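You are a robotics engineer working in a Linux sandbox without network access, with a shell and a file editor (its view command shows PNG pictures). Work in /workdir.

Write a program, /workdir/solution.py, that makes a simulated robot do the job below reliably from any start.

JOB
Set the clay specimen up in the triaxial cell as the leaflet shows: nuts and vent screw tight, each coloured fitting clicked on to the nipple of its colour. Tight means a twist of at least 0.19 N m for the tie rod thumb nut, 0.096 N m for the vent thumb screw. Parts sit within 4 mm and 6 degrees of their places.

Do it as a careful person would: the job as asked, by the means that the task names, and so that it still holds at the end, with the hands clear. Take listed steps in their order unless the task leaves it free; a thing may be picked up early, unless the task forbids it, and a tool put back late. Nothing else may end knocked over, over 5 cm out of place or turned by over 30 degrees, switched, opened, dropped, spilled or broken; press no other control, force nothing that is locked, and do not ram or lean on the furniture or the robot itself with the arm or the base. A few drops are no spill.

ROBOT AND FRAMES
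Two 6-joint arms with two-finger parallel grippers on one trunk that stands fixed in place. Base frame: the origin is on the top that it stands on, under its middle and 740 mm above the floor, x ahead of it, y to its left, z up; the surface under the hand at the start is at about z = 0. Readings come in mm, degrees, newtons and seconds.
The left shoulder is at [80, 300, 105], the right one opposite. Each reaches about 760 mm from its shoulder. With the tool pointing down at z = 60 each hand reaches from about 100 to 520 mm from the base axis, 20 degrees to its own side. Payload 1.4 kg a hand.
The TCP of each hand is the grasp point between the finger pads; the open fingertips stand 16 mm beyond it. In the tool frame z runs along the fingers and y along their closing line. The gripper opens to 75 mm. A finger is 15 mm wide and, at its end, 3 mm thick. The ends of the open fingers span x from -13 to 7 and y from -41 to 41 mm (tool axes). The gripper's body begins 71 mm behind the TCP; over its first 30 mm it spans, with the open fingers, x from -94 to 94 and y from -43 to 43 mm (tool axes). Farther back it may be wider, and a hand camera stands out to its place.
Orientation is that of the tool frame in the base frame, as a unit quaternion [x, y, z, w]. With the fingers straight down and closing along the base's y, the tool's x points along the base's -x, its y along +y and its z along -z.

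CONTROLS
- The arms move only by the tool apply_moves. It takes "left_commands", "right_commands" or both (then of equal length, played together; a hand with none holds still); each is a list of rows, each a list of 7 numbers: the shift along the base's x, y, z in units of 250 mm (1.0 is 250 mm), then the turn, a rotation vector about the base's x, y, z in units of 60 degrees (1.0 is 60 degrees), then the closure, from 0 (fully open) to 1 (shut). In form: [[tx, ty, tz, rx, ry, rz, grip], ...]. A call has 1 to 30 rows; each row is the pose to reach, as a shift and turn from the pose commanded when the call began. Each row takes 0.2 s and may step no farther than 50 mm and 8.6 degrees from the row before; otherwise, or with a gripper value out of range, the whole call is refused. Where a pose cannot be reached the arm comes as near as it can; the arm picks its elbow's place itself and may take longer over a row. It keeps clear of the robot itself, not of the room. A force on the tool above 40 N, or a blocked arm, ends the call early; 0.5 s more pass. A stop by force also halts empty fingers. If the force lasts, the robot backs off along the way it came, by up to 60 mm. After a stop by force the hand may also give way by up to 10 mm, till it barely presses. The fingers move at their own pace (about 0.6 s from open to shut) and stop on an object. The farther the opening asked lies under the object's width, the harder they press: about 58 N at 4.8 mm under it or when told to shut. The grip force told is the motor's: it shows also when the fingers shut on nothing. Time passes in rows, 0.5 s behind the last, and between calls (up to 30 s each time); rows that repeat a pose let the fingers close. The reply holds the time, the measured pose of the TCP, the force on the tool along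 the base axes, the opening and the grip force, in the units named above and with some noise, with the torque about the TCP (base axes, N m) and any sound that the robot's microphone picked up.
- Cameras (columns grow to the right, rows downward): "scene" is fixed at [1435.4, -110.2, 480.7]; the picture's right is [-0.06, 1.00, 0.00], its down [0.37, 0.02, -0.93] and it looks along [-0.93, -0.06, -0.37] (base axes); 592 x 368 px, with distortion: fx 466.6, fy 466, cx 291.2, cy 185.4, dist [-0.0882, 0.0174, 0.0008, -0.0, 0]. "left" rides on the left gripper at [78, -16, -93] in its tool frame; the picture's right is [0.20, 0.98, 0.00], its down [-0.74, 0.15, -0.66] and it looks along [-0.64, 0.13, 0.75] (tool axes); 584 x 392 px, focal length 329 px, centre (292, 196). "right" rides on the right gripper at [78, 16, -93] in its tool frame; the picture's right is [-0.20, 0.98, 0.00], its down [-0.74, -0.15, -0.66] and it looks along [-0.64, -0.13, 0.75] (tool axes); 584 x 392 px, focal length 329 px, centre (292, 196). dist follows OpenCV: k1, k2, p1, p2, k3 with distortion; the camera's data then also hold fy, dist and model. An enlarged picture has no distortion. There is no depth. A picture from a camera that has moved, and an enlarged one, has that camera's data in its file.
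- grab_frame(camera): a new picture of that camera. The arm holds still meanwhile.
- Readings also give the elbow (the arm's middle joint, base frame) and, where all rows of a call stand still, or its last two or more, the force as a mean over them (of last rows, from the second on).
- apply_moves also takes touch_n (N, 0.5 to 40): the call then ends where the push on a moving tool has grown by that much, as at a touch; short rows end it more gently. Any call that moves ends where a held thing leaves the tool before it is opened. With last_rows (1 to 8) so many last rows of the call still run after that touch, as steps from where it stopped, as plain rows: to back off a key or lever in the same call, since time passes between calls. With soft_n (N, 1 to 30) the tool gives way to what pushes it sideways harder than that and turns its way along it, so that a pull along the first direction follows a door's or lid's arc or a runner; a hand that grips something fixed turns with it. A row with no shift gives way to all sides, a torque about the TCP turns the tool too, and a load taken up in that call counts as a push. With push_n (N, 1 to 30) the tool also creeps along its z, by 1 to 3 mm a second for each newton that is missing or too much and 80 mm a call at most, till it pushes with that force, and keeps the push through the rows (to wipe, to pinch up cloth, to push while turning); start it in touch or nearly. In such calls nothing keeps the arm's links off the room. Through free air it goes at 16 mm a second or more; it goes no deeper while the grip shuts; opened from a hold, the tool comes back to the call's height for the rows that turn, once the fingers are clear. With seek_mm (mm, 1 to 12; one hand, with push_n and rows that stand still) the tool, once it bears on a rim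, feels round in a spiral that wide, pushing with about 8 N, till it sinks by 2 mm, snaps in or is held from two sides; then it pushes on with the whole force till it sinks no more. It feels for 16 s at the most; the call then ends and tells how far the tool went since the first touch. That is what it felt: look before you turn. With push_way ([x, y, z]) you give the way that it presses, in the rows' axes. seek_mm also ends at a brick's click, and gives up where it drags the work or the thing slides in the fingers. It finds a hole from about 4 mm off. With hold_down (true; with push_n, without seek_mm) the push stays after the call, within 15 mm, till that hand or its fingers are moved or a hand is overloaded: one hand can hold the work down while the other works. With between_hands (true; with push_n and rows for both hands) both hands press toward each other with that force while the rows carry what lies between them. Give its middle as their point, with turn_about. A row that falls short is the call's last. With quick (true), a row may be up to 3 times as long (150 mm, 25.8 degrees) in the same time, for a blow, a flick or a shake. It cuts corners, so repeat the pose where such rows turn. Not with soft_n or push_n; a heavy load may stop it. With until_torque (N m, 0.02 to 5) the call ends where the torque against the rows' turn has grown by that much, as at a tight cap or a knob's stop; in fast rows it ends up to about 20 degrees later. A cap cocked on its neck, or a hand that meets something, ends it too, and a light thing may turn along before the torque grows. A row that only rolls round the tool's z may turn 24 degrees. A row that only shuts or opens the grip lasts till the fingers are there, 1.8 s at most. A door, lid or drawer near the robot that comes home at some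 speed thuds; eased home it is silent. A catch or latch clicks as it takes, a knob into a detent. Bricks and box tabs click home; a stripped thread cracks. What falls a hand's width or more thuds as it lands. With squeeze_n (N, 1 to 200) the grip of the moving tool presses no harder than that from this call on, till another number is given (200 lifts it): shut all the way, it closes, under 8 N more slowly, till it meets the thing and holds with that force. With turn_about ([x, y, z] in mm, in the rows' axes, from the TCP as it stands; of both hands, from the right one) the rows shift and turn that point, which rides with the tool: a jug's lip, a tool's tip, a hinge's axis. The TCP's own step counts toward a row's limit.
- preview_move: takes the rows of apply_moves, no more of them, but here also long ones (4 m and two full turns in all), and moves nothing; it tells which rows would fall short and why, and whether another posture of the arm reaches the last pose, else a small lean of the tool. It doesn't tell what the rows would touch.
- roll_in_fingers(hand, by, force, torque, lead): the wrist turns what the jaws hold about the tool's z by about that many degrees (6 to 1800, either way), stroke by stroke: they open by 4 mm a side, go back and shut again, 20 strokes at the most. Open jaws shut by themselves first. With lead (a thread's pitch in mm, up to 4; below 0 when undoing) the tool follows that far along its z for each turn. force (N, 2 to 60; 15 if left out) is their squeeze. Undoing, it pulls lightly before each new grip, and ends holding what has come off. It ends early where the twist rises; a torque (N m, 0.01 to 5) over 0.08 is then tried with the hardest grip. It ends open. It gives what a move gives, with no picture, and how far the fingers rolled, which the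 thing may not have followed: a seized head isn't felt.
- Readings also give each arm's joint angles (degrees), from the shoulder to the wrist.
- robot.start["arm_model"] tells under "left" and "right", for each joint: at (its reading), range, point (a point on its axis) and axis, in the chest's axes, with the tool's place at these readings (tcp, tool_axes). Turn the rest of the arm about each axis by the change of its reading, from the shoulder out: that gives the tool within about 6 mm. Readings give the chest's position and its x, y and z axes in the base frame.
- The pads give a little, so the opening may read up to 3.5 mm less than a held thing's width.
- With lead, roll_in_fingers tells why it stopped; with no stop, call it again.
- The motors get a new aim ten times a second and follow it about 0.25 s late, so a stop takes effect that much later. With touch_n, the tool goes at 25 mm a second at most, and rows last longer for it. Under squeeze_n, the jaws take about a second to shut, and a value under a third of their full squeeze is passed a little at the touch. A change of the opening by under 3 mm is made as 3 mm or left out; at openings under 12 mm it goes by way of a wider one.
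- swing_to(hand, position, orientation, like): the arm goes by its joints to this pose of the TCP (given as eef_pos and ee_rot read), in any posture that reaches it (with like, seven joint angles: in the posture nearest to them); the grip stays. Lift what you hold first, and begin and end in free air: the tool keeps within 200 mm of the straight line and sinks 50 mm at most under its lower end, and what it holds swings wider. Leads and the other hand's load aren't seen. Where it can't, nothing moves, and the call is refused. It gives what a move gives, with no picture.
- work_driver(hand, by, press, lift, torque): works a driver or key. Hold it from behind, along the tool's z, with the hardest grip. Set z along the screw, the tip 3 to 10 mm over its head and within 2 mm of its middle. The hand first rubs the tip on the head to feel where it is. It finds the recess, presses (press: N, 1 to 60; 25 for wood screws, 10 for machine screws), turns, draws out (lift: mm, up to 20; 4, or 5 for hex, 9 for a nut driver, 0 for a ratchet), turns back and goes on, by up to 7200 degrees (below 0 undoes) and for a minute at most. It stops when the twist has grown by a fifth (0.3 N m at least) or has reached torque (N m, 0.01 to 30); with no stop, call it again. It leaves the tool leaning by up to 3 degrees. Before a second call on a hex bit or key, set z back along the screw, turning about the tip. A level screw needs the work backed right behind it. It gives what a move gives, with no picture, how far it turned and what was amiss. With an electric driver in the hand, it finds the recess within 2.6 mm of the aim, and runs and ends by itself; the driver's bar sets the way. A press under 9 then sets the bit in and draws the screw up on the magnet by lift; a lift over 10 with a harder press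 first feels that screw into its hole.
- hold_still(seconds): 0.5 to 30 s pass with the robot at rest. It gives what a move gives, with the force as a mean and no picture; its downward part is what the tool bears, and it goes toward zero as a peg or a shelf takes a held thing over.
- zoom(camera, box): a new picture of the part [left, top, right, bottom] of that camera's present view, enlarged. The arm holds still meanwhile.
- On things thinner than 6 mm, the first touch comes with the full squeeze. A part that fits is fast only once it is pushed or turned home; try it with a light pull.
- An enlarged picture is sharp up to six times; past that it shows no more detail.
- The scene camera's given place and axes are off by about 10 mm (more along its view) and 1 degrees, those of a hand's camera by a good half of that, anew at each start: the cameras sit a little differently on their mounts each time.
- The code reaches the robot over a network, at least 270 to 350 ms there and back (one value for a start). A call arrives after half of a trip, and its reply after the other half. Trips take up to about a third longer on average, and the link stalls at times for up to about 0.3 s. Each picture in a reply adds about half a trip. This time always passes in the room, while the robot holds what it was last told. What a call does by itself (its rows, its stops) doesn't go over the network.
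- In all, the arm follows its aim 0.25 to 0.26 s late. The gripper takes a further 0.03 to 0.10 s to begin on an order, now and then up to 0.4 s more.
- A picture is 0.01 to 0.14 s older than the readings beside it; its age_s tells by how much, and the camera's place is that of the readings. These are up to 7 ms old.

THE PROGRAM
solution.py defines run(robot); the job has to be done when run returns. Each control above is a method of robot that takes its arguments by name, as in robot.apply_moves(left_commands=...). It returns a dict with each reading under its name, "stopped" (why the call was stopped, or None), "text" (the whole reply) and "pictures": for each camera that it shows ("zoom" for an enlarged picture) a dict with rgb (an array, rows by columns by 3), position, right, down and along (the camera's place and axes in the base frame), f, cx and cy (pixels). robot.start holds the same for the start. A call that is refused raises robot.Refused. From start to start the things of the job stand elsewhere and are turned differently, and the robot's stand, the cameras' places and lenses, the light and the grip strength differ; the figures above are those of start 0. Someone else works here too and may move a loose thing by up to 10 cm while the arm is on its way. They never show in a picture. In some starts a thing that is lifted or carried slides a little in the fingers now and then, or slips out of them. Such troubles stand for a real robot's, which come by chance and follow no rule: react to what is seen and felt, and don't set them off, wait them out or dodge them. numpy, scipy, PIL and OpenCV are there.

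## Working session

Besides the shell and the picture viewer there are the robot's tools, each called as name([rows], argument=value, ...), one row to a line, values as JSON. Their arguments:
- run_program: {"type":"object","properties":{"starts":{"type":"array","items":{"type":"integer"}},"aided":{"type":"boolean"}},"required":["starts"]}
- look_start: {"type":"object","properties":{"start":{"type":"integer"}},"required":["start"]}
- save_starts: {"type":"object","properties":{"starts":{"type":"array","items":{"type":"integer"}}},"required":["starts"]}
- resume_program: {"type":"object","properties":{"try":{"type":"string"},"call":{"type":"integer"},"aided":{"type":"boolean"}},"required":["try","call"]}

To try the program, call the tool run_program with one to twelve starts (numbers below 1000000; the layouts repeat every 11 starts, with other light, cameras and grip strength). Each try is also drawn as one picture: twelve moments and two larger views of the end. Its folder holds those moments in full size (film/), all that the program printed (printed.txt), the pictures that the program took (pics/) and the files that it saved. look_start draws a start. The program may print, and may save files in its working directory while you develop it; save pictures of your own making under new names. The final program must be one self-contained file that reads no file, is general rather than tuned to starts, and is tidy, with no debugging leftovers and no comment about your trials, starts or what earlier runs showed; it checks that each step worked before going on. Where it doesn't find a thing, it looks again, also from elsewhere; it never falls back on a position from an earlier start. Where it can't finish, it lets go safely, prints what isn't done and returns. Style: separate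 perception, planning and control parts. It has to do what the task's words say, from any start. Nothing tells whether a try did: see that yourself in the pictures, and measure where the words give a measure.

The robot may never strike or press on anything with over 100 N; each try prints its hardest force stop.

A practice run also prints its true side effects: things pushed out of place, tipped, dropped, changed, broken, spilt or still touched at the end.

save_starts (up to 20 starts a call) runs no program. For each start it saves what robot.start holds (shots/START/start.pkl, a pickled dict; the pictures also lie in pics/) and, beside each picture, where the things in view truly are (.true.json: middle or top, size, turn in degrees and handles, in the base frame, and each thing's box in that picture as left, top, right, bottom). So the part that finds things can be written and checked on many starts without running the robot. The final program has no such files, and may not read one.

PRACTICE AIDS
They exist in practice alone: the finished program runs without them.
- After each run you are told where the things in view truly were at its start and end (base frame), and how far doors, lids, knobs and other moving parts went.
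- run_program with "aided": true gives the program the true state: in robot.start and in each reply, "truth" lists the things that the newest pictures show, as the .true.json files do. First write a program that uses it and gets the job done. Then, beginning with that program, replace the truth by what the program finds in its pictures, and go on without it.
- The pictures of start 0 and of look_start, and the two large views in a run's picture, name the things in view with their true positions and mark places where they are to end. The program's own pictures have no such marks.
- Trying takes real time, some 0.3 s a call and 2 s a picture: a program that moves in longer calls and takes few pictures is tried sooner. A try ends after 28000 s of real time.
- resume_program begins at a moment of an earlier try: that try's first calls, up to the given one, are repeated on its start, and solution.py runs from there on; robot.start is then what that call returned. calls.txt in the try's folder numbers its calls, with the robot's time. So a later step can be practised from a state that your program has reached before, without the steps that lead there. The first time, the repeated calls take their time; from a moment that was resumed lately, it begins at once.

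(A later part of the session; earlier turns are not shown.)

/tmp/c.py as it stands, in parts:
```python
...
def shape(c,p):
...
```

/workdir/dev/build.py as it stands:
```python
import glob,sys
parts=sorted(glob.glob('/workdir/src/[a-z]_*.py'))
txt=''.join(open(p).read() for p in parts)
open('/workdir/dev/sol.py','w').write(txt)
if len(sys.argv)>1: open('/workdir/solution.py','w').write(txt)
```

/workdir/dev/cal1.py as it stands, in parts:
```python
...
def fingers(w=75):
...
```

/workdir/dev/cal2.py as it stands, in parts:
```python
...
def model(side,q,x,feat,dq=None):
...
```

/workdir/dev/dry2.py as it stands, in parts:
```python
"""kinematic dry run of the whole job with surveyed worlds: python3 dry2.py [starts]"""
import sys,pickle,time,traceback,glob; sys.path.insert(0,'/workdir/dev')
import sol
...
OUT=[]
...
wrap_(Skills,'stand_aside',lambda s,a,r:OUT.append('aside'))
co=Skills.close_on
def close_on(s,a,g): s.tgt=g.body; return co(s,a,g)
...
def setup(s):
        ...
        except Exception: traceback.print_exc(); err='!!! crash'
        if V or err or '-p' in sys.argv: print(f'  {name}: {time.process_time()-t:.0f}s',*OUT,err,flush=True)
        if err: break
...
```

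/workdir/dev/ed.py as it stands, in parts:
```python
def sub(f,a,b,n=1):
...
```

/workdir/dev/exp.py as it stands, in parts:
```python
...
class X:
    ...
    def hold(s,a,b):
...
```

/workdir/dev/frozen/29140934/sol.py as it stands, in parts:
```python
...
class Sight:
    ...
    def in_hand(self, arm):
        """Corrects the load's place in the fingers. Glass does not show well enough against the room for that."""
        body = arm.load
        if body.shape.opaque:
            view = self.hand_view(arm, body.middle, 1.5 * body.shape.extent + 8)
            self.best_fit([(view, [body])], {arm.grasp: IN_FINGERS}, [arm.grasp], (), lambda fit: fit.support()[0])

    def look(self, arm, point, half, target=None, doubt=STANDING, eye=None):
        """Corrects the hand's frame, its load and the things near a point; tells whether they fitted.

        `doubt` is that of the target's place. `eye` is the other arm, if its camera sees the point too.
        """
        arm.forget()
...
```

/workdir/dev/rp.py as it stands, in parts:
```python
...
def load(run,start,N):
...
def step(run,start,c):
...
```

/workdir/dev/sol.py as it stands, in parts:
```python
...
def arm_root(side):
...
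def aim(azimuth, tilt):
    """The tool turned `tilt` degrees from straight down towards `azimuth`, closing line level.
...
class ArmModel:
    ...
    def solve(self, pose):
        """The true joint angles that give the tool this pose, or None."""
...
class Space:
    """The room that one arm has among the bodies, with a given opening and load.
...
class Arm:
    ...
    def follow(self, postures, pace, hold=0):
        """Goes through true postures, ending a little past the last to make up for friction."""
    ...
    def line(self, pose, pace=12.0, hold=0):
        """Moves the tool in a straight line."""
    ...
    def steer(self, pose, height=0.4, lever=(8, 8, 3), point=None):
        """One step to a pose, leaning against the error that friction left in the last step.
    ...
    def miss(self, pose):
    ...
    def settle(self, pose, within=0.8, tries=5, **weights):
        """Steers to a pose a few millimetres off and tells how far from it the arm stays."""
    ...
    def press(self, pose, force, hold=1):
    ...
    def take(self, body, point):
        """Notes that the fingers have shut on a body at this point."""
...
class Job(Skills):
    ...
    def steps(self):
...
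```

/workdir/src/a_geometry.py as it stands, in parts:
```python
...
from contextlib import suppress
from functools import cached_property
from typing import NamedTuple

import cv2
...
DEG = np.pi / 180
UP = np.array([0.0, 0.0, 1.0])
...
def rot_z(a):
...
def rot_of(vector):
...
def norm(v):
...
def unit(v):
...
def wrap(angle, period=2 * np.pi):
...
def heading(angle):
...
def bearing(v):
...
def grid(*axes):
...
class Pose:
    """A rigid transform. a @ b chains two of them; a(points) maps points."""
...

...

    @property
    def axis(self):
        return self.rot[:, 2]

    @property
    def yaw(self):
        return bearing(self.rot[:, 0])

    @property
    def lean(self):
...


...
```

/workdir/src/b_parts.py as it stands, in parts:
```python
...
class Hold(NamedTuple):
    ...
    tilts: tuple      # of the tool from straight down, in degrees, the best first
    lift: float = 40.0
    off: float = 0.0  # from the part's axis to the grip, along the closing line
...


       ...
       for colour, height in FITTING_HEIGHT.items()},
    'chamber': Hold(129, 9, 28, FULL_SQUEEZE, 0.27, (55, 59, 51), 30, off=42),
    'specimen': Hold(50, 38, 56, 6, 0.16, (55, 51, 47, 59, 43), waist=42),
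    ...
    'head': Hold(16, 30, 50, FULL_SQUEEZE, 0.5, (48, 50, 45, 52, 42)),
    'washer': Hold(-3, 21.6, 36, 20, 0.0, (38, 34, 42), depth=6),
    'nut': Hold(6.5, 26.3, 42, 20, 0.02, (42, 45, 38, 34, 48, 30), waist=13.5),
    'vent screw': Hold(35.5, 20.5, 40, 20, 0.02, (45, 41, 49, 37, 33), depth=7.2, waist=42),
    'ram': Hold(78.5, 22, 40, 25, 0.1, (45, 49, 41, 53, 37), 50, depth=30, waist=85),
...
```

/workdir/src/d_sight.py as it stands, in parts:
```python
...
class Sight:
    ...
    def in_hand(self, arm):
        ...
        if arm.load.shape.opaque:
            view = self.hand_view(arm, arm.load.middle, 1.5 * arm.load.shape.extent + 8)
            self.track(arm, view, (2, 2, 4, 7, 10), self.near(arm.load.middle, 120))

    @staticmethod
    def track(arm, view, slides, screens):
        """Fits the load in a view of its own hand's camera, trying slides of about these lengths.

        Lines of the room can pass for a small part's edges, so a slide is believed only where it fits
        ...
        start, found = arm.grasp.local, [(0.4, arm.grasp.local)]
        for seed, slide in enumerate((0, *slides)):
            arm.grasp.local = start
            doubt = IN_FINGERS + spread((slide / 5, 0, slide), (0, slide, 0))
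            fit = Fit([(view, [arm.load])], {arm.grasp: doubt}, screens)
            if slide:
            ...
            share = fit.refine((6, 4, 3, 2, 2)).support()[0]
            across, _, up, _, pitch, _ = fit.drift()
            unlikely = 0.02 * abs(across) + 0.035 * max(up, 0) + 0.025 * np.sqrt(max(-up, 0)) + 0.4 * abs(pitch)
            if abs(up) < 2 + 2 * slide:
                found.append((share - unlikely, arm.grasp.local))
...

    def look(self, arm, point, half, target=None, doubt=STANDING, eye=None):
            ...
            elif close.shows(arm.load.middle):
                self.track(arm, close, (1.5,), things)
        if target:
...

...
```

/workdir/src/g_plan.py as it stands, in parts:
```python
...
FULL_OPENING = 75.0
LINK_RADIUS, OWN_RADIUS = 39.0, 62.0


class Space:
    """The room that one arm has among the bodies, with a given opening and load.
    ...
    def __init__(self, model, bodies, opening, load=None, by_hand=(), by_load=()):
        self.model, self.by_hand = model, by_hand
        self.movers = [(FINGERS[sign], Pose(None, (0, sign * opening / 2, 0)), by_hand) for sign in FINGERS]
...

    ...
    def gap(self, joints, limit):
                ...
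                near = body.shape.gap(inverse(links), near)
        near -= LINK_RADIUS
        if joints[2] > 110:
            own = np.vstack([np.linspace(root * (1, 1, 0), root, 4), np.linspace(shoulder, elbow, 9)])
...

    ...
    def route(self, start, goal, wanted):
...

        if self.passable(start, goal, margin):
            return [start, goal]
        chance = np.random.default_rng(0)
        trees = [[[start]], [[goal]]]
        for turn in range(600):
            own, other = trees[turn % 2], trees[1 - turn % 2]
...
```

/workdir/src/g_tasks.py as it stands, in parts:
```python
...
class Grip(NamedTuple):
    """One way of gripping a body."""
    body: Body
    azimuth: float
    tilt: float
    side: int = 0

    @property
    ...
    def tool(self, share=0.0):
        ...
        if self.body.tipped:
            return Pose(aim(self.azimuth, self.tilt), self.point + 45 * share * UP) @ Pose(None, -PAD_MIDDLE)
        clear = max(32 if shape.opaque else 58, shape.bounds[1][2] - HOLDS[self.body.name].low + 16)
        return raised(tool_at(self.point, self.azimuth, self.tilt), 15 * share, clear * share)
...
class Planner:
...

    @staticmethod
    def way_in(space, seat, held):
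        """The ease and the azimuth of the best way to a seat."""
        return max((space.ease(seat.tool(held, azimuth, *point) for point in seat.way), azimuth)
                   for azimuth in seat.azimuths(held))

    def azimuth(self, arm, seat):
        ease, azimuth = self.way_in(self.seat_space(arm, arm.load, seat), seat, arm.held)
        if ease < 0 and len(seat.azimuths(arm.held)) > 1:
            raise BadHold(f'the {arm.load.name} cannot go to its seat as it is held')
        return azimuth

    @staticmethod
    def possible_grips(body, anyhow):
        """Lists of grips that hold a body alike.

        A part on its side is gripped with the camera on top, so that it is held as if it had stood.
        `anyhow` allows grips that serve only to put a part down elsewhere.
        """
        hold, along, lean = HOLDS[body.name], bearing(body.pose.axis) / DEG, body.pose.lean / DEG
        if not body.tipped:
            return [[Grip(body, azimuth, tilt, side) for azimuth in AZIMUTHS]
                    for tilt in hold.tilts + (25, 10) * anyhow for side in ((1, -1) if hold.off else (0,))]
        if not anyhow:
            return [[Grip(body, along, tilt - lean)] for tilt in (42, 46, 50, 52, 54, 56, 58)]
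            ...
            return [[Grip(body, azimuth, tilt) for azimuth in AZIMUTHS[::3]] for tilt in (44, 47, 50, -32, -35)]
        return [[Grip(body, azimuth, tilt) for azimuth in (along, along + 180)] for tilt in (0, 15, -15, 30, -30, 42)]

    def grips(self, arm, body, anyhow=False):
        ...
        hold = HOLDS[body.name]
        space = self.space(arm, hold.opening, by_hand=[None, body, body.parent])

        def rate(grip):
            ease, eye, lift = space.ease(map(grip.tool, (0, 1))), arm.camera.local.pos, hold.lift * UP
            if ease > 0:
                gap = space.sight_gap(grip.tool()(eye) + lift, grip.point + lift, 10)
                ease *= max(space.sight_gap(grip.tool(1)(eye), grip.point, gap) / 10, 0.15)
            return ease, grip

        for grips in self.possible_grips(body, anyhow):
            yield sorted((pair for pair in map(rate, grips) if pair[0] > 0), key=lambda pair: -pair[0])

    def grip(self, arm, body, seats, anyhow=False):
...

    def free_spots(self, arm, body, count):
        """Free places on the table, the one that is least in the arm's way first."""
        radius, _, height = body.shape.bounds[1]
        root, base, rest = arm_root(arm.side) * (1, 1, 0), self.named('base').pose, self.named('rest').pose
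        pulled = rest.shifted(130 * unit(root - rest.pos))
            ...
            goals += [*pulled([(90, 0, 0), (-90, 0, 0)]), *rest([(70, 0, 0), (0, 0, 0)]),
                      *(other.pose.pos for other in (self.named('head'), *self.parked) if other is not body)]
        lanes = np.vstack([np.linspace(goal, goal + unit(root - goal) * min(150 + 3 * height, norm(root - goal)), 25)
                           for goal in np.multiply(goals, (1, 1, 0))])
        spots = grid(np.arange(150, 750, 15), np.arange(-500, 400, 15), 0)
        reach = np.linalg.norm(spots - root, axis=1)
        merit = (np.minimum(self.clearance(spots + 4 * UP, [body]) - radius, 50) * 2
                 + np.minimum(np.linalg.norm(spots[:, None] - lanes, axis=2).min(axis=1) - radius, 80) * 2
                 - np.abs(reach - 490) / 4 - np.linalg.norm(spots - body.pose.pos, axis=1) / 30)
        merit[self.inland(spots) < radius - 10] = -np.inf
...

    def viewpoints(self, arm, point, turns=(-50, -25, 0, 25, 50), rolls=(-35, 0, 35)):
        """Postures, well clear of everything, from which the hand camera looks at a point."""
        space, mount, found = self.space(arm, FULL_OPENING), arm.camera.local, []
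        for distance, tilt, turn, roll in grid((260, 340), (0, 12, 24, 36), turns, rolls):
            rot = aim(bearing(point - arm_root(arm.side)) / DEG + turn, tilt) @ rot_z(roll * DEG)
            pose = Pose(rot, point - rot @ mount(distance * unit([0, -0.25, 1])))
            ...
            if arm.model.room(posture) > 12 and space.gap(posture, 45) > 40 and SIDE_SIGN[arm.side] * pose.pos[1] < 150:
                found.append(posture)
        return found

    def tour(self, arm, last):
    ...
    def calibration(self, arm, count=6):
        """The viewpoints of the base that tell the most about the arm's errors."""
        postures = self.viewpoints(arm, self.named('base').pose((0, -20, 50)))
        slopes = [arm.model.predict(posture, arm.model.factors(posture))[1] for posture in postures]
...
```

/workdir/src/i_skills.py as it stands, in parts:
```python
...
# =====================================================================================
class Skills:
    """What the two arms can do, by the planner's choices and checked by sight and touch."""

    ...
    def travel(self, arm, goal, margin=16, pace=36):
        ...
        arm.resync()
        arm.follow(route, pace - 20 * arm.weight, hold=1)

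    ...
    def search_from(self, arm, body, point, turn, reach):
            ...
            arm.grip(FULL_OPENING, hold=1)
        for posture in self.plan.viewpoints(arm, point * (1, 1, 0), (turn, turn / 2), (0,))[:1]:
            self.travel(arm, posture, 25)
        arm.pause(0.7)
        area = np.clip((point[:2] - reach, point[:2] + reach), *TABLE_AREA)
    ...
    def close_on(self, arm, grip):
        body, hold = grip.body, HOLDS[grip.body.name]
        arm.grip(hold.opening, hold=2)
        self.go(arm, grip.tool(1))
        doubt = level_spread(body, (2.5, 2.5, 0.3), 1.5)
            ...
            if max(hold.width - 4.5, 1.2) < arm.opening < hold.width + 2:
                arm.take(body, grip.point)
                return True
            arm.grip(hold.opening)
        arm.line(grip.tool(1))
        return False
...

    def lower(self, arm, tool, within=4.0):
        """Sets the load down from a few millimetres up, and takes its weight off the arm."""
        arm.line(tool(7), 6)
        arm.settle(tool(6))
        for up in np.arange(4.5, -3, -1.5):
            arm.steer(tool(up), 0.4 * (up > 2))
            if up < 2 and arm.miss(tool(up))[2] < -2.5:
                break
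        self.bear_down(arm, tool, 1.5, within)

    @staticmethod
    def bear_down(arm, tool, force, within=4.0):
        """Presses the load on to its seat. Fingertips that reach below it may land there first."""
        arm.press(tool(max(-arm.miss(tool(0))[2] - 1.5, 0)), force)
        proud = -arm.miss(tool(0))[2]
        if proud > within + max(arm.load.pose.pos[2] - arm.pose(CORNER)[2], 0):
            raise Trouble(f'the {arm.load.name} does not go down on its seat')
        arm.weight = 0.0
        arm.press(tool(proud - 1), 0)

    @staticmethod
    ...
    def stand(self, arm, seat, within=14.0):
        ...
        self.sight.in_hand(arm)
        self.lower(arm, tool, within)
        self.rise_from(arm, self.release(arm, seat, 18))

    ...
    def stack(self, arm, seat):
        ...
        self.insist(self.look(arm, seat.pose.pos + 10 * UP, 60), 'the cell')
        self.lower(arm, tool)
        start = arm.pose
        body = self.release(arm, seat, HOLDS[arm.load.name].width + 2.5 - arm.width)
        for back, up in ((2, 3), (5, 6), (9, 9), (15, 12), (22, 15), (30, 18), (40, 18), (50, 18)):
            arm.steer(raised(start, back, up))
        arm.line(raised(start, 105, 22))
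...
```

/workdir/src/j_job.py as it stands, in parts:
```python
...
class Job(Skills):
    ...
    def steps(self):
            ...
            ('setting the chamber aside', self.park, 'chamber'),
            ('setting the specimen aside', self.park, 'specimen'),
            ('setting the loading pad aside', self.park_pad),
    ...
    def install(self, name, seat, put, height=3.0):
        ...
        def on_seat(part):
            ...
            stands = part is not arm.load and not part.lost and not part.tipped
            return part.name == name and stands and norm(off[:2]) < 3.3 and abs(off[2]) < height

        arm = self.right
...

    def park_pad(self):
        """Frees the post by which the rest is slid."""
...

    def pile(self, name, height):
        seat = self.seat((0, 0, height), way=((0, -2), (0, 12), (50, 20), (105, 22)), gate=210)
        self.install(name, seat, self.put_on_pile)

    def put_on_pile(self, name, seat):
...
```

```bash
cd /workdir; export OMP_NUM_THREADS=1; cat > /tmp/e6.py <<'E'
import sys; sys.path.insert(0,'/workdir/dev')
from ed import sub
# ---- gentle set-down
sub('i_skills.py',"""    def lower(self, arm, tool, within=4.0):
        \"\"\"Sets the load down from a few millimetres up, and takes its weight off the arm.\"\"\"
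        arm.line(tool(7), 6)
        arm.settle(tool(6))
        for up in np.arange(4.5, -3, -1.5):
            arm.steer(tool(up), 0.4 * (up > 2))
            if up < 2 and arm.miss(tool(up))[2] < -2.5:
                break
        self.bear_down(arm, tool, 1.5, within)

    @staticmethod
    def bear_down(arm, tool, force, within=4.0):
        \"\"\"Presses the load on to its seat. Fingertips that reach below it may land there first.\"\"\"
        arm.press(tool(max(-arm.miss(tool(0))[2] - 1.5, 0)), force)
        proud = -arm.miss(tool(0))[2]
        if proud > within + max(arm.load.pose.pos[2] - arm.pose(CORNER)[2], 0):
            raise Trouble(f'the {arm.load.name} does not go down on its seat')
        arm.weight = 0.0
        arm.press(tool(proud - 1), 0)
""","""    @staticmethod
    def lower(arm, tool):
        \"\"\"Brings the load down from a few millimetres up till it barely touches, as a push would shift it.\"\"\"
        arm.line(tool(7), 6)
        arm.settle(tool(6))
        for up in (4.5, 3, 2, 1, 0.2, -0.5):
            arm.steer(tool(up), 0.4 * (up > 1.5))
            if up < 2.5 and arm.miss(tool(up))[2] < -2.2:
                break

    @staticmethod
    def check_seated(arm, tool, within):
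        \"\"\"Gives how far the load stands proud of its seat. Fingertips that reach below it may land there first.\"\"\"
        proud = -arm.miss(tool(0))[2]
        if proud > within + max(arm.load.pose.pos[2] - arm.pose(CORNER)[2], 0):
            raise Trouble(f'the {arm.load.name} does not go down on its seat')
        return proud

    def bear_down(self, arm, tool, force, within=4.0):
        \"\"\"Presses the load on to its seat, and takes its weight off the arm.\"\"\"
        arm.press(tool(max(-arm.miss(tool(0))[2] - 1.5, 0)), force)
        proud, arm.weight = self.check_seated(arm, tool, within), 0.0
        arm.press(tool(proud - 1), 0)
""")
sub('i_skills.py',"""        self.lower(arm, tool, within)
""","""        self.lower(arm, tool)
        self.bear_down(arm, tool, 1.5, within)
""")
sub('i_skills.py',"""        self.lower(arm, tool)
        start = arm.pose
""","""        self.lower(arm, tool)
        proud, arm.weight = self.check_seated(arm, tool, 4.8), 0.0
        arm.steer(tool(proud - 1), 0)
        start = arm.pose
""")
# ---- lattice routes
sub('a_geometry.py',"from functools import cached_property\n","from functools import cached_property\nfrom heapq import heappop, heappush\n")
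sub('g_plan.py',"""LINK_RADIUS, OWN_RADIUS = 39.0, 62.0
""","""LINK_RADIUS, OWN_RADIUS = 39.0, 62.0
LATTICE = np.array([25.0, 25.0, 12.0])
NEIGHBOURS = grid(*[(-1, 0, 1)] * 3)
""")
sub('g_plan.py',"self.model, self.by_hand = model, by_hand","self.model, self.by_hand, self.loaded = model, by_hand, bool(load)")
sub('g_plan.py',"""        near -= LINK_RADIUS
""","""        near = min(near - LINK_RADIUS, (wrist - root) @ unit(shoulder - root) - OWN_RADIUS)
""")
sub('g_plan.py',"""        if self.passable(start, goal, margin):
            return [start, goal]
        chance = np.random.default_rng(0)
        trees = [[[start]], [[goal]]]
""","""        direct = [start, goal] if self.passable(start, goal, margin) else None
        if self.loaded:
            return self.lattice_route(start, goal, margin) or direct or self.random_route(start, goal, margin, wanted)
        path = direct or self.lattice_route(start, goal, margin)
        return self.straighten(path, margin) if path else self.random_route(start, goal, margin, wanted)

    def lattice_route(self, start, goal, margin):
        \"\"\"The cheapest way from point to point of a lattice, on which the tool turns evenly, or None.

        A load is thus kept upright. It is also kept low, so that it has little way to fall.
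        \"\"\"
        root, (first, last) = arm_root(self.model.side), (self.model.chain(end)[0] for end in (start, goal))
        turns = [Pose(rot_z(-bearing(end.pos - root)) @ end.rot) for end in (first, last)]
        floor, room = min(first.pos[2], last.pos[2]) - 4, min(7, *map(self.model.room, (start, goal))) - 1

        def toll(heights):
            return 1 + self.loaded * np.minimum(heights - floor, 60) / 30

        def climb(heights):
            return np.abs(last.pos[2] - heights) * toll(np.linspace(heights, last.pos[2], 9)).mean(axis=0)

        queue, paths, barred = [(0.0, 0.0, (0, 0, 0), None)], {}, set()
        while queue and len(paths) < 1500:
            _, cost, node, before = heappop(queue)
            if node in paths or node in barred:
                continue
            point = first.pos + LATTICE * node
            gone, left = norm(point - first.pos), norm(point - last.pos)
            rot = rot_z(bearing(point - root)) @ between(*turns, gone / (gone + left + 1e-6)).rot
            posture = self.model.solve(Pose(rot, point)) if before else start
            if self.model.room(posture) < room or self.gap(posture, margin(posture) + 1) < margin(posture):
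                barred.add(node)
            elif not before or self.passable(paths[before][-1], posture, lambda joints: margin(joints) - 3):
                paths[node] = [*paths.get(before, ()), posture]
                if left < 36 and self.passable(posture, goal, margin):
                    return paths[node] + [goal]
                points = point + LATTICE * NEIGHBOURS
                costs = cost + np.linalg.norm(points - point, axis=1) * toll(points[:, 2])
                hopes = costs + 1.5 * np.linalg.norm((points - last.pos)[:, :2], axis=1) + climb(points[:, 2])
                for i in np.flatnonzero(points[:, 2] > floor):
                    heappush(queue, (hopes[i], costs[i], tuple(NEIGHBOURS[i] + node), node))
        return None

    def random_route(self, start, goal, margin, wanted):
        \"\"\"A way found by growing trees of postures from both ends, or None.\"\"\"
        chance = np.random.default_rng(0)
        trees = [[[start]], [[goal]]]
""")
sub('i_skills.py',"arm.follow(route, pace - 20 * arm.weight, hold=1)","arm.follow(route, CARRYING_PACE if arm.load else pace, hold=1)")
sub('i_skills.py',"""class Skills:
""","""CARRYING_PACE = 22.0  # millimetres a row


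class Skills:
""")
sub('b_parts.py',"lift: float = 40.0","lift: float = 23.0")
sub('b_parts.py',"(55, 59, 51), 30, off=42","(55, 59, 51), off=42")
sub('b_parts.py',"(38, 34, 42), depth=6","(38, 34, 42), 27, depth=6")
sub('b_parts.py',"(45, 41, 49, 37, 33), depth=7.2","(45, 41, 49, 37, 33), 28, depth=7.2")
# ---- track
sub('d_sight.py',"""            view = self.hand_view(arm, arm.load.middle, 1.5 * arm.load.shape.extent + 8)
            self.track(arm, view, (2, 2, 4, 7, 10), self.near(arm.load.middle, 120))

    @staticmethod
    def track(arm, view, slides, screens):
        \"\"\"Fits the load in a view of its own hand's camera, trying slides of about these lengths.
""","""            body = arm.load
            most = body.shape.bounds[1][2] - HOLDS[body.name].low
            view = self.hand_view(arm, body.middle - most / 3 * UP, 1.5 * body.shape.extent + 8 + most / 2)
            drops = [(drop, 2.5) for drop in np.arange(5, most + 2, 4.5)]
            self.track(arm, view, [(0, 2), (0, 2), (0, 4), *drops, (0, 7)], self.near(body.middle, 120))

    @staticmethod
    def track(arm, view, guesses, screens):
        \"\"\"Fits the load in a view of its own hand's camera. A guess is a way that it has slid down, and a spread.
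""")
sub('d_sight.py',"""        for seed, slide in enumerate((0, *slides)):
            arm.grasp.local = start
            doubt = IN_FINGERS + spread((slide / 5, 0, slide), (0, slide, 0))
""","""        for seed, (drop, slide) in enumerate([(0, 0), *guesses]):
            arm.grasp.local = start.shifted(-drop * arm.pose.rot[2])
            doubt = IN_FINGERS + spread((slide / 5 + drop / 20, 0, slide), (0, slide + drop / 6, 0))
""")
sub('d_sight.py',"across, _, up, _, pitch, _ = fit.drift()","across, _, up, _, pitch, _ = start.step_to(arm.grasp.local)")
sub('d_sight.py',"if abs(up) < 2 + 2 * slide:","if abs(up + drop) < 2 + 2 * slide:")
sub('d_sight.py',"self.track(arm, close, (1.5,), things)","self.track(arm, close, [(0, 1.5)], things)")
# ---- grips on lying parts
sub('g_tasks.py',"""    \"\"\"One way of gripping a body.\"\"\"
    body: Body
    azimuth: float
    tilt: float
    side: int = 0
""","""    \"\"\"One way of gripping a body. `side` says where on a rim, or which way the hand rolls about a lying part.\"\"\"
    body: Body
    azimuth: float
    tilt: float
    side: int = 0

    @property
    def askew(self):
        \"\"\"The angle by which a lying part is turned as the fingers shut on it.\"\"\"
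        lies = self.body.tipped and self.body.pose.lean < 150 * DEG
        return wrap(self.azimuth - bearing(self.body.pose.axis) / DEG, 180) * lies

    @property
    def opening(self):
        return min(HOLDS[self.body.name].opening + 0.55 * abs(self.askew), FULL_OPENING)
""")
sub('g_tasks.py',"""    @property
    def held(self):
        return self.tool().inverse() @ self.body.pose
""","""    @property
    def squared(self):
        \"\"\"The body's pose between the shut fingers.\"\"\"
        return self.body.pose.turned(self.askew * DEG * UP, self.point)

    @property
    def held(self):
        return self.tool().inverse() @ self.squared
""")
sub('g_tasks.py',"""            return Pose(aim(self.azimuth, self.tilt), self.point + 45 * share * UP) @ Pose(None, -PAD_MIDDLE)
""","""            roll = self.side * (self.point[2] - self.body.footprint[2] - 6.5) / (self.opening / 2 + 3)
            rot = rot_of(roll * heading(self.azimuth * DEG)) @ aim(self.azimuth, self.tilt)
            return Pose(rot, self.point + 45 * share * UP) @ Pose(None, -PAD_MIDDLE)
""")
sub('g_tasks.py',"""        return [[Grip(body, azimuth, tilt) for azimuth in (along, along + 180)] for tilt in (0, 15, -15, 30, -30, 42)]
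""","""        return [[Grip(body, along + turn + askew, tilt, side) for turn, askew in grid((0, 180), (-skew, skew)) for side in sides]
                for skew, sides in ((0, (0,)), (17, (-1, 0, 1)), (34, (-1, 0, 1))) for tilt in (0, 15, -15, 30, -30, 42)]
""")
sub('g_tasks.py',"""        space = self.space(arm, hold.opening, by_hand=[None, body, body.parent])

        def rate(grip):
            ease, eye, lift = space.ease(map(grip.tool, (0, 1))), arm.camera.local.pos, hold.lift * UP
""","""
        def rate(grip):
            ease = space.ease(map(grip.tool, (0, 1))) * (1 - abs(grip.askew) / 80)
            eye, lift = arm.camera.local.pos, hold.lift * UP
""")
sub('g_tasks.py',"""        for grips in self.possible_grips(body, anyhow):
""","""        for grips in self.possible_grips(body, anyhow):
            space = self.space(arm, grips[0].opening, by_hand=[None, body, body.parent])
""")
sub('i_skills.py',"""        arm.grip(hold.opening, hold=2)
        self.go(arm, grip.tool(1))""","""        arm.grip(grip.opening, hold=2)
        self.go(arm, grip.tool(1))""")
sub('i_skills.py',"""                arm.take(body, grip.point)
                return True
            arm.grip(hold.opening)
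""","""                body.place(grip.squared)
                arm.take(body, grip.point)
                return True
            arm.grip(grip.opening)
""")
# ---- viewpoints for a search
sub('g_tasks.py',"""    def viewpoints(self, arm, point, turns=(-50, -25, 0, 25, 50), rolls=(-35, 0, 35)):
        \"\"\"Postures, well clear of everything, from which the hand camera looks at a point.\"\"\"
        space, mount, found = self.space(arm, FULL_OPENING), arm.camera.local, []
        for distance, tilt, turn, roll in grid((260, 340), (0, 12, 24, 36), turns, rolls):
""","""    def viewpoints(self, arm, point, turns, distances, rolls=(0,)):
        \"\"\"Postures, well clear of everything, from which the hand camera looks at a point.\"\"\"
        space, mount = self.space(arm, FULL_OPENING), arm.camera.local
        for turn, distance, tilt, roll in grid(turns, distances, (0, 12, 24, 36, -14), rolls):
""")
sub('g_tasks.py',"""                found.append(posture)
        return found
""","""                yield posture
""")
sub('g_tasks.py',"postures = self.viewpoints(arm, self.named('base').pose((0, -20, 50)))","""postures = list(self.viewpoints(arm, self.named('base').pose((0, -20, 50)), range(-50, 51, 25), (260, 340), (-35, 0, 35)))""")
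sub('i_skills.py',"""        for posture in self.plan.viewpoints(arm, point * (1, 1, 0), (turn, turn / 2), (0,))[:1]:
            self.travel(arm, posture, 25)
""","""        turns = turn + np.array([0, 15, -15, 30, -30])
        posture = next(self.plan.viewpoints(arm, point * (1, 1, 0), turns, (260, 340, 420, 500)), None)
        if posture is not None:
            self.travel(arm, posture, 25)
""")
# ---- park the specimen only where it has to be
sub('g_tasks.py',"""    def free_spots(self, arm, body, count):
        \"\"\"Free places on the table, the one that is least in the arm's way first.\"\"\"
        radius, _, height = body.shape.bounds[1]
        root, base""","""    def off_lanes(self, arm, body, spots):
        \"\"\"How far a body that stood on each spot would be from the arm's ways to the other things.\"\"\"
        radius, _, height = body.shape.bounds[1]
        root, base""")
sub('g_tasks.py',"""for other in (self.named('head'), *self.parked) if other is not body)]""","""for other in map(self.named, ('head', 'specimen', 'chamber'))
                        if other is not body and (other.name != 'chamber' or other in self.parked))]""")
sub('g_tasks.py',"""        spots = grid(np.arange(150, 750, 15), np.arange(-500, 400, 15), 0)
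        reach = np.linalg.norm(spots - root, axis=1)
        merit = (np.minimum(self.clearance(spots + 4 * UP, [body]) - radius, 50) * 2
                 + np.minimum(np.linalg.norm(spots[:, None] - lanes, axis=2).min(axis=1) - radius, 80) * 2
""","""        return np.linalg.norm(spots[:, None] - lanes, axis=2).min(axis=1) - radius

    def free_spots(self, arm, body, count):
        \"\"\"Free places on the table, the one that is least in the arm's way first.\"\"\"
        spots, radius = grid(np.arange(150, 750, 15), np.arange(-500, 400, 15), 0), body.shape.bounds[1][0]
        reach = np.linalg.norm(spots - arm_root(arm.side) * (1, 1, 0), axis=1)
        merit = (np.minimum(self.clearance(spots + 4 * UP, [body]) - radius, 50) * 2
                 + np.minimum(self.off_lanes(arm, body, spots), 80) * 2
""")
sub('j_job.py',"('setting the specimen aside', self.park, 'specimen'),","('setting the specimen aside', self.park_specimen),")
sub('j_job.py',"""    def park_pad(self):""","""    def park_specimen(self):
        \"\"\"Leaves it where it is, if it is in nothing's way there and can go straight to the pedestal.\"\"\"
        arm, body = self.right, self.plan.named('specimen')
        if (self.failures or self.plan.off_lanes(arm, body, body.pose.pos[None])[0] < 60
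                or self.plan.grip(arm, body, [self.pile_seat(PEDESTAL_TOP + 8)])[0] < 0.45):
            self.park('specimen')

    def park_pad(self):""")
sub('j_job.py',"""    def pile(self, name, height):
        seat = self.seat((0, 0, height), way=((0, -2), (0, 12), (50, 20), (105, 22)), gate=210)
        self.install(name, seat, self.put_on_pile)
""","""    def pile_seat(self, height):
        return self.seat((0, 0, height), way=((0, -2), (0, 12), (50, 20), (105, 22)), gate=210)

    def pile(self, name, height):
        self.install(name, self.pile_seat(height), self.put_on_pile)
""")
sub('j_job.py',"""            return part.name == name and stands and norm(off[:2]) < 3.3 and abs(off[2]) < height
""","""            turned = seat.keyed and abs(wrap(part.pose.yaw - seat.pose.yaw)) > 6 * DEG
            return part.name == name and stands and not turned and norm(off[:2]) < 3.3 and abs(off[2]) < height
""")
E
python3 /tmp/e6.py; python3 dev/build.py
cat >> /tmp/hook.py <<'E'
E
python3 - <<'E'
s=open('/workdir/dev/dry2.py').read()
s=s.replace("co=Skills.close_on","""RT={}
def timed(n):
    f=getattr(Space,n)
    def g(s,*a):
        t=time.process_time(); r=f(s,*a); t=time.process_time()-t
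        if n=='random_route' or r is None or t>4 or (V and s.loaded):
            z='' if not(r and s.loaded) else ' z'+','.join(f'{(s.model.chain(q)[0]@s.movers[-1][1]).pos[2]:.0f}' for q in r[::2])
            OUT.append(f'<{n[:3]}{"L"*s.loaded} {r and len(r)} {t:.0f}s{z}>'); RT[n]=1
        return r
    setattr(Space,n,g)
timed('lattice_route'); timed('random_route')
co=Skills.close_on""")
s=s.replace("if V or err or '-p' in sys.argv:","if V or err or '-p' in sys.argv or any(o[0]=='<' for o in OUT):")
open('/workdir/dev/dry2.py','w').write(s)
E
timeout 500 python3 dev/dry2.py -v 13 | cut -c1-220
```

```text
== layout 2
  the red fitting: 3s 0.87 az-42 t48 ->az-48 <latL 14 2s z23,23,23,23,23,35,59> 
  the blue fitting: 1s 0.96 az-18 t36 ->az-48 <latL 8 0s z23,23,47,59> 
  the yellow fitting: 1s 0.99 az-18 t28 ->az-36 <latL 9 0s z23,23,23,47,59> aside 
  setting the chamber aside: 7s 0.99 az12 t55 s1 @[390. 100.] ->az54 <latL 23 7s z23,23,47,47,47,47,47,47,47,47,35,24> 
  setting the specimen aside: 0s 0.63 az42 t47 
  setting the loading pad aside: 3s 0.73 az12 t50 ->az-6 <latL 22 2s z39,39,39,39,39,39,39,39,39,39,39> 
  the lower disc: 8s 0.69 az12 t49 [ 743. -219.],121->[ 664. -210.],133 0.63 az-6 t49 0.68 az6 t41 0.68 az6 t41 ->az334 <latL 22 3s z39,39,39,39,39,39,39,39,39,51,63> 
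  the specimen: 27s 0.63 az42 t47 <lat None 18s> <ran 5 4s> ->az334 <latL 23 5s z23,35,35,23,23,23,23,35,23,35,59,57> 
  the upper disc: 8s 0.44 az6 t49 ->az334 <latL 26 5s z39,39,39,39,39,39,39,39,39,39,63,87,111> 
  the loading pad: 1s 0.33 az-24 t43 ->az334 <latL 8 0s z45,69,93,117> 
  putting the disc rest back: 4s 0.73 az30 t49 [ 664. -210.],133->[ 738. -219.],121 
  the chamber: 7s 0.26 az48 t59 s-1 ->az-12 <latL 22 5s z23,35,59,83,107,131,155,179,203,215,215> EYE[403.  93. 244.] 
  the head: 20s 0.71 az12 t50 aside 0.71 az12 t50 <lat None 11s> <ran 4 1s> ->az-1 <latL 26 8s z23,23,23,35,59,83,107,131,155,179,203,215,215> EYE[403.  93. 244.] 
  washer 1: 7s 0.63 az54 t34 0.63 az60 t34 0.63 az78 t34 aside 0.63 az54 t34 ->az24 <latL 19 5s z44,44,68,92,116,140,164,188,212,215> EYE[403.  93. 244.] 
  washer 2: 13s 0.63 az60 t34 0.63 az66 t42 aside 0.63 az60 t34 ->az24 <latL None 11s> <ranL 3 0s z44,215> EYE[403.  93. 244.] 
  washer 3: 7s aside 0.63 az66 t42 ->az36 <latL 21 5s z44,44,44,68,92,116,140,164,188,212,215> EYE[403.  93. 244.] 
  starting nut 1: 6s 0.80 az60 t42 0.79 az78 t42 0.80 az78 t42 aside 0.80 az60 t42 ->az24 <latL 21 5s z31,31,43,67,91,115,139,163,187,211,215> EYE[403.  93. 244.] 
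  running nut 1 down: 11s arc(46, -30, 78) <lat None 11s> <ran 4 0s> 
  starting nut 2: 12s 0.79 az66 t42 0.79 az78 t42 aside 0.79 az66 t42 ->az24 <latL None 11s> <ranL 3 0s z31,215> EYE[403.  93. 244.] 
  running nut 2 down: 11s arc(46, -30, 72) <lat None 10s> <ran 3 0s> 
  starting nut 3: 5s aside 0.80 az78 t42 ->az36 <latL 22 4s z31,31,31,43,67,91,115,139,163,187,211> EYE[403.  93. 244.] 
  running nut 3 down: 12s arc(46, -18, 90) <lat None 11s> <ran 4 0s> 
  tightening the nuts: 2s arc(34, -12, 84) arc(46, -36, 78) arc(30, -24, 48) 
  starting the vent screw: 11s aside 0.82 az108 t45 ->az30 <latL None 10s> <ranL 3 0s z41,194> EYE[403.  93. 244.] 
  running the vent screw down: 10s arc(46, -18, 78) <lat None 9s> <ran 3 0s> 
  tightening the vent screw: 0s arc(42, -6, 72) 
  the ram: 9s aside 0.98 az78 t45 ->az30 <latL 23 8s z58,58,58,58,70,94,118,142,166,190,214,216> EYE[403.  93. 244.] 
  cpu 209 sim 1343 calls 718
```

```bash
cd /workdir; export OMP_NUM_THREADS=1; python3 - <<'E'
s=open('/workdir/src/g_plan.py').read()
a=s.index('        root, (first, last) = arm_root'); b=s.index('    def random_route')
s=s[:a]+'''        root, (first, last) = arm_root(self.model.side), (self.model.chain(end)[0] for end in (start, goal))
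        turns = [Pose(rot_z(-bearing(end.pos - root)) @ end.rot) for end in (first, last)]
        span, room = np.rint((last.pos - first.pos) / LATTICE), min(7, *map(self.model.room, (start, goal))) - 1

        def posture_at(node):
            gone, left = norm(LATTICE * node), norm(LATTICE * (span - node))
            share = gone ** 1.5 / (gone ** 1.5 + left ** 1.5)
            point = first.pos + LATTICE * node + share * (last.pos - first.pos - LATTICE * span)
            return self.model.solve(Pose(rot_z(bearing(point - root)) @ between(*turns, share).rot, point))

        def clear(joints):
            return self.model.room(joints) > room and self.gap(joints, margin(joints)) >= margin(joints)

        def toll(layers):
            return 1 + self.loaded * np.minimum(layers - min(span[2], 0), 4) / 2

        queue, paths, barred = [(0.0, 0.0, (0, 0, 0), None)], {}, set()
        while queue and span.any() and len(paths) < 1500:
            _, cost, node, before = heappop(queue)
            if node in paths or node in barred:
                continue
            path = paths.get(before, []) + [posture_at(node)]
            if not clear(path[-1]):
                barred.add(node)
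            elif not before or all(map(clear, np.linspace(*path[-2:], 2 + int(self.sweep(*path[-2:]) / 45))[1:-1])):
                if np.array_equal(node, span):
                    return path
                paths[node], nodes = path, NEIGHBOURS + node
                costs = cost + np.linalg.norm(LATTICE * NEIGHBOURS, axis=1) * toll(nodes[:, 2])
                left = np.abs(LATTICE * (span - nodes))
                hopes = 1.6 * np.hypot(*left.T[:2]) + left[:, 2] * toll(np.linspace(nodes[:, 2], span[2], 9)).mean(axis=0)
                for i in np.flatnonzero(nodes[:, 2] >= min(span[2], 0)):
                    heappush(queue, (costs[i] + hopes[i], costs[i], tuple(nodes[i]), node))
        return None

'''+s[b:]
s=s.replace("np.array([25.0, 25.0, 12.0])","np.array([24.0, 24.0, 15.0])")
open('/workdir/src/g_plan.py','w').write(s)
E
python3 dev/build.py; timeout 500 python3 dev/dry2.py -v 13 | cut -c1-220 | sed 's/EYE.*//; s/0\.[0-9]* az[-0-9]* t[0-9]* //g'
```

```text
== layout 2
  the red fitting: 1s ->az-48 <latL 12 0s z23,24,41,42,44,59> 
  the blue fitting: 1s ->az-48 <latL 8 0s z23,24,42,59> 
  the yellow fitting: 1s ->az-36 <latL 9 0s z23,24,26,43,59> aside 
  setting the chamber aside: 1s s1 @[390. 100.] ->az54 <latL 23 1s z23,23,38,38,38,38,39,39,39,39,39,24> 
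  setting the specimen aside: 0s 
  setting the loading pad aside: 1s ->az-6 <latL 22 0s z39,39,40,41,42,43,44,44,45,45,46> 
  the lower disc: 3s [ 743. -219.],121->[ 664. -210.],133 <lat None 0s> <ran 5 1s> ->az334 <latL 22 1s z39,39,38,38,37,36,36,35,35,34,64> 
  the specimen: 5s ->az334 <latL 23 1s z23,38,39,24,25,25,26,26,26,26,57,57> 
  the upper disc: 4s ->az334 <latL 27 1s z39,39,40,40,40,41,41,57,42,42,58,73,103,133> 
  the loading pad: 1s ->az334 <latL None 0s> 
  putting the disc rest back: 3s [ 664. -210.],133->[ 738. -219.],121 
  the chamber: 4s s-1 ->az-12 <latL 19 3s z23,37,67,96,126,156,185,215,214,214> 
  the head: 10s aside <lat None 6s> <ran 4 1s> ->az-1 <latL 22 3s z23,23,22,52,82,111,141,171,201,215,215> 
  washer 1: 4s aside ->az24 <latL 15 1s z44,45,76,106,137,168,199,215> 
  washer 2: 6s aside <lat None 0s> <ran 4 0s> ->az24 <latL 18 5s z44,45,76,106,136,167,198,229,230> 
  washer 3: 6s aside <lat None 0s> <ran 3 0s> ->az36 <latL None 5s> <ranL 3 0s z44,215> 
  starting nut 1: 7s aside ->az24 <latL None 5s> <ranL 3 0s z31,215> 
  running nut 1 down: 7s arc(46, -30, 78) <lat None 6s> <ran 4 0s> 
  starting nut 2: 7s aside ->az24 <latL None 6s> <ranL 3 0s z31,215> 
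  running nut 2 down: 1s arc(46, -30, 72) <lat None 0s> <ran 3 0s> 
  starting nut 3: 3s aside ->az36 <latL 19 1s z31,31,32,48,78,108,139,169,200,215> 
  running nut 3 down: 1s arc(46, -18, 90) <lat None 0s> <ran 4 0s> 
  tightening the nuts: 5s arc(34, -12, 84) <lat None 0s> <ran 3 0s> arc(46, -36, 78) <lat None 0s> <ran 3 0s> arc(30, -24, 48) <lat None 3s> <ran 3 0s> 
  starting the vent screw: 6s aside <lat None 0s> <ran 3 0s> ->az30 <latL None 5s> <ranL 3 0s z41,194> 
  running the vent screw down: 1s arc(46, -18, 78) 
  tightening the vent screw: 0s arc(42, -6, 72) <lat None 0s> <ran 3 0s> 
  the ram: 2s aside ->az30 <latL 19 2s z58,57,56,55,83,113,143,172,202,216> 
  cpu 90 sim 1344 calls 718
```

```bash
cd /workdir; export OMP_NUM_THREADS=1; cat > /tmp/d5.py <<'E'
import sys; sys.path.insert(0,'/workdir/dev')
from dry2 import *
f=Space.lattice_route; K=[]
def g(s,start,goal,margin):
    r=f(s,start,goal,margin)
    if r is None:
        o=f'{NAME} L{s.loaded}'
        for q in(start,goal):
            p=s.model.chain(q)[0]; o+=f'\n   {p.pos.round()} q{q.round()} room{s.model.room(q):.0f} gap{s.gap(q,40):.0f}'
            for dz in(15,30):
                q2=s.model.solve(p.shifted(dz*UP)); o+=f' | +{dz} room{s.model.room(q2):.0f}'+(f' gap{s.gap(q2,40):.0f}/{margin(q2):.0f}' if q2 is not None else '')
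        print(o)
    return r
Space.lattice_route=g
J=setup(13)
for NAME,*step in J.steps()[4:-4]: step[0](*step[1:])
E
python3 /tmp/d5.py | cut -c1-170
```

```text
the lower disc LFalse
   [316. -99.  72.] q[ 53.  -6. 131.  24. 130.  47.] room43 gap14 | +15 room46 gap19/16 | +30 room48 gap22/16
   [ 685. -163.   56.] q[12. 56. 51. 25. 90.  0.] room19 gap18 | +15 room16 gap29/16 | +30 room12 gap39/16
the loading pad LTrue
   [318. -97.  66.] q[ 52.   5. 117.  45. 130.  71.] room43 gap17 | +15 room39 gap17/16 | +30 room36 gap18/16
   [321. -76. 162.] q[ 54.   8.  91.  71. 131.  76.] room17 gap40 | +15 room13 gap40/16 | +30 room10 gap40/16
the head LFalse
   [ 384. -155.  200.] q[ 39. -12. 114.  33. 131.  33.] room47 gap22 | +15 room47 gap23/16 | +30 room47 gap35/16
   [ 621. -363.   66.] q[-10.  36.  83.  14.  73. -15.] room51 gap15 | +15 room49 gap23/16 | +30 room46 gap33/16
washer 2 LFalse
   [ 351. -150.  231.] q[27. -5. 89. 63. 91.  3.] room25 gap13 | +15 room22 gap24/16 | +30 room18 gap35/16
   [245.  65.  63.] q[ 63.  11. 110.  25.  91.   3.] room63 gap23 | +15 room60 gap35/16 | +30 room57 gap40/16
washer 3 LFalse
   [ 451. -143.  231.] q[21. 16. 66. 65. 88. -2.] room23 gap13 | +15 room19 gap24/16 | +30 room14 gap35/16
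   [214. 113.  62.] q[ 70.  13. 112.  13.  92.   3.] room62 gap21 | +15 room64 gap31/16 | +30 room67 gap35/16
washer 3 LTrue
   [220. 127.  57.] q[ 70.  16. 109.  13.  92.   3.] room65 gap28 | +15 room68 gap31/16 | +30 room69 gap33/16
   [394. -62. 228.] q[35.  5. 84. 50. 88. -1.] room38 gap10 | +15 room34 gap21/15 | +30 room31 gap31/16
starting nut 1 LTrue
   [224. -12.  53.] q[ 60. -10. 138.  10.  89.   0.] room37 gap22 | +15 room39 gap32/16 | +30 room42 gap40/16
   [ 349. -151.  237.] q[ 28. -13.  98.  54.  92.   3.] room34 gap17 | +15 room31 gap27/16 | +30 room27 gap37/16
running nut 1 down LFalse
   [ 349. -146.  239.] q[ 40.   5.  78.  82. 128.  65.] room6 gap15 | +15 room3 gap25/16 | +30 room-1 gap39/16
   [ 351. -167.  234.] q[  9.  -1.  86.  75.  48. -61.] room13 gap13 | +15 room9 gap23/16 | +30 room6 gap40/16
starting nut 2 LTrue
   [192.  38.  53.] q[ 69.  -3. 132.   9.  91.   3.] room43 gap23 | +15 room45 gap36/16 | +30 room48 gap40/16
   [ 449. -144.  237.] q[21.  8. 79. 52. 87. -2.] room36 gap17 | +15 room32 gap27/16 | +30 room28 gap37/16
running nut 2 down LFalse
   [ 450. -139.  239.] q[ 31.  24.  54.  80. 125.  54.] room8 gap15 | +15 room3 gap26/16 | +30 room-3 gap40/16
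   [ 449. -160.  234.] q[  8.  19.  64.  73.  50. -54.] room15 gap13 | +15 room10 gap23/16 | +30 room6 gap40/16
running nut 3 down LFalse
   [393. -57. 239.] q[ 45.  22.  56.  80. 126.  56.] room8 gap17 | +15 room3 gap27/16 | +30 room-4 gap39/16
   [398. -77. 234.] q[ 21.  20.  62.  78.  47. -61.] room10 gap12 | +15 room5 gap22/16 | +30 room0 gap40/16
tightening the nuts LFalse
   [398. -65. 233.] q[ 23.  20.  62.  77.  48. -59.] room11 gap15 | +15 room7 gap24/16 | +30 room2 gap35/16
   [397. -74. 229.] q[ 27.  23.  55.  83.  61. -52.] room5 gap13 | +15 room-0 gap24/16 | +30 room-7 gap36/16
tightening the nuts LFalse
   [398. -62. 233.] q[ 29.  23.  55.  80.  64. -44.] room8 gap15 | +15 room3 gap25/16 | +30 room-3 gap37/16
   [ 451. -160.  228.] q[  8.  23.  60.  79.  47. -63.] room9 gap12 | +15 room4 gap23/16 | +30 room-1 gap36/16
tightening the nuts LFalse
   [ 453. -148.  232.] q[ 10.  19.  64.  72.  50. -53.] room16 gap15 | +15 room12 gap24/16 | +30 room7 gap34/16
   [ 345. -159.  229.] q[ 22.  -2.  85.  70.  77. -23.] room18 gap15 | +15 room14 gap26/16 | +30 room10 gap39/16
```

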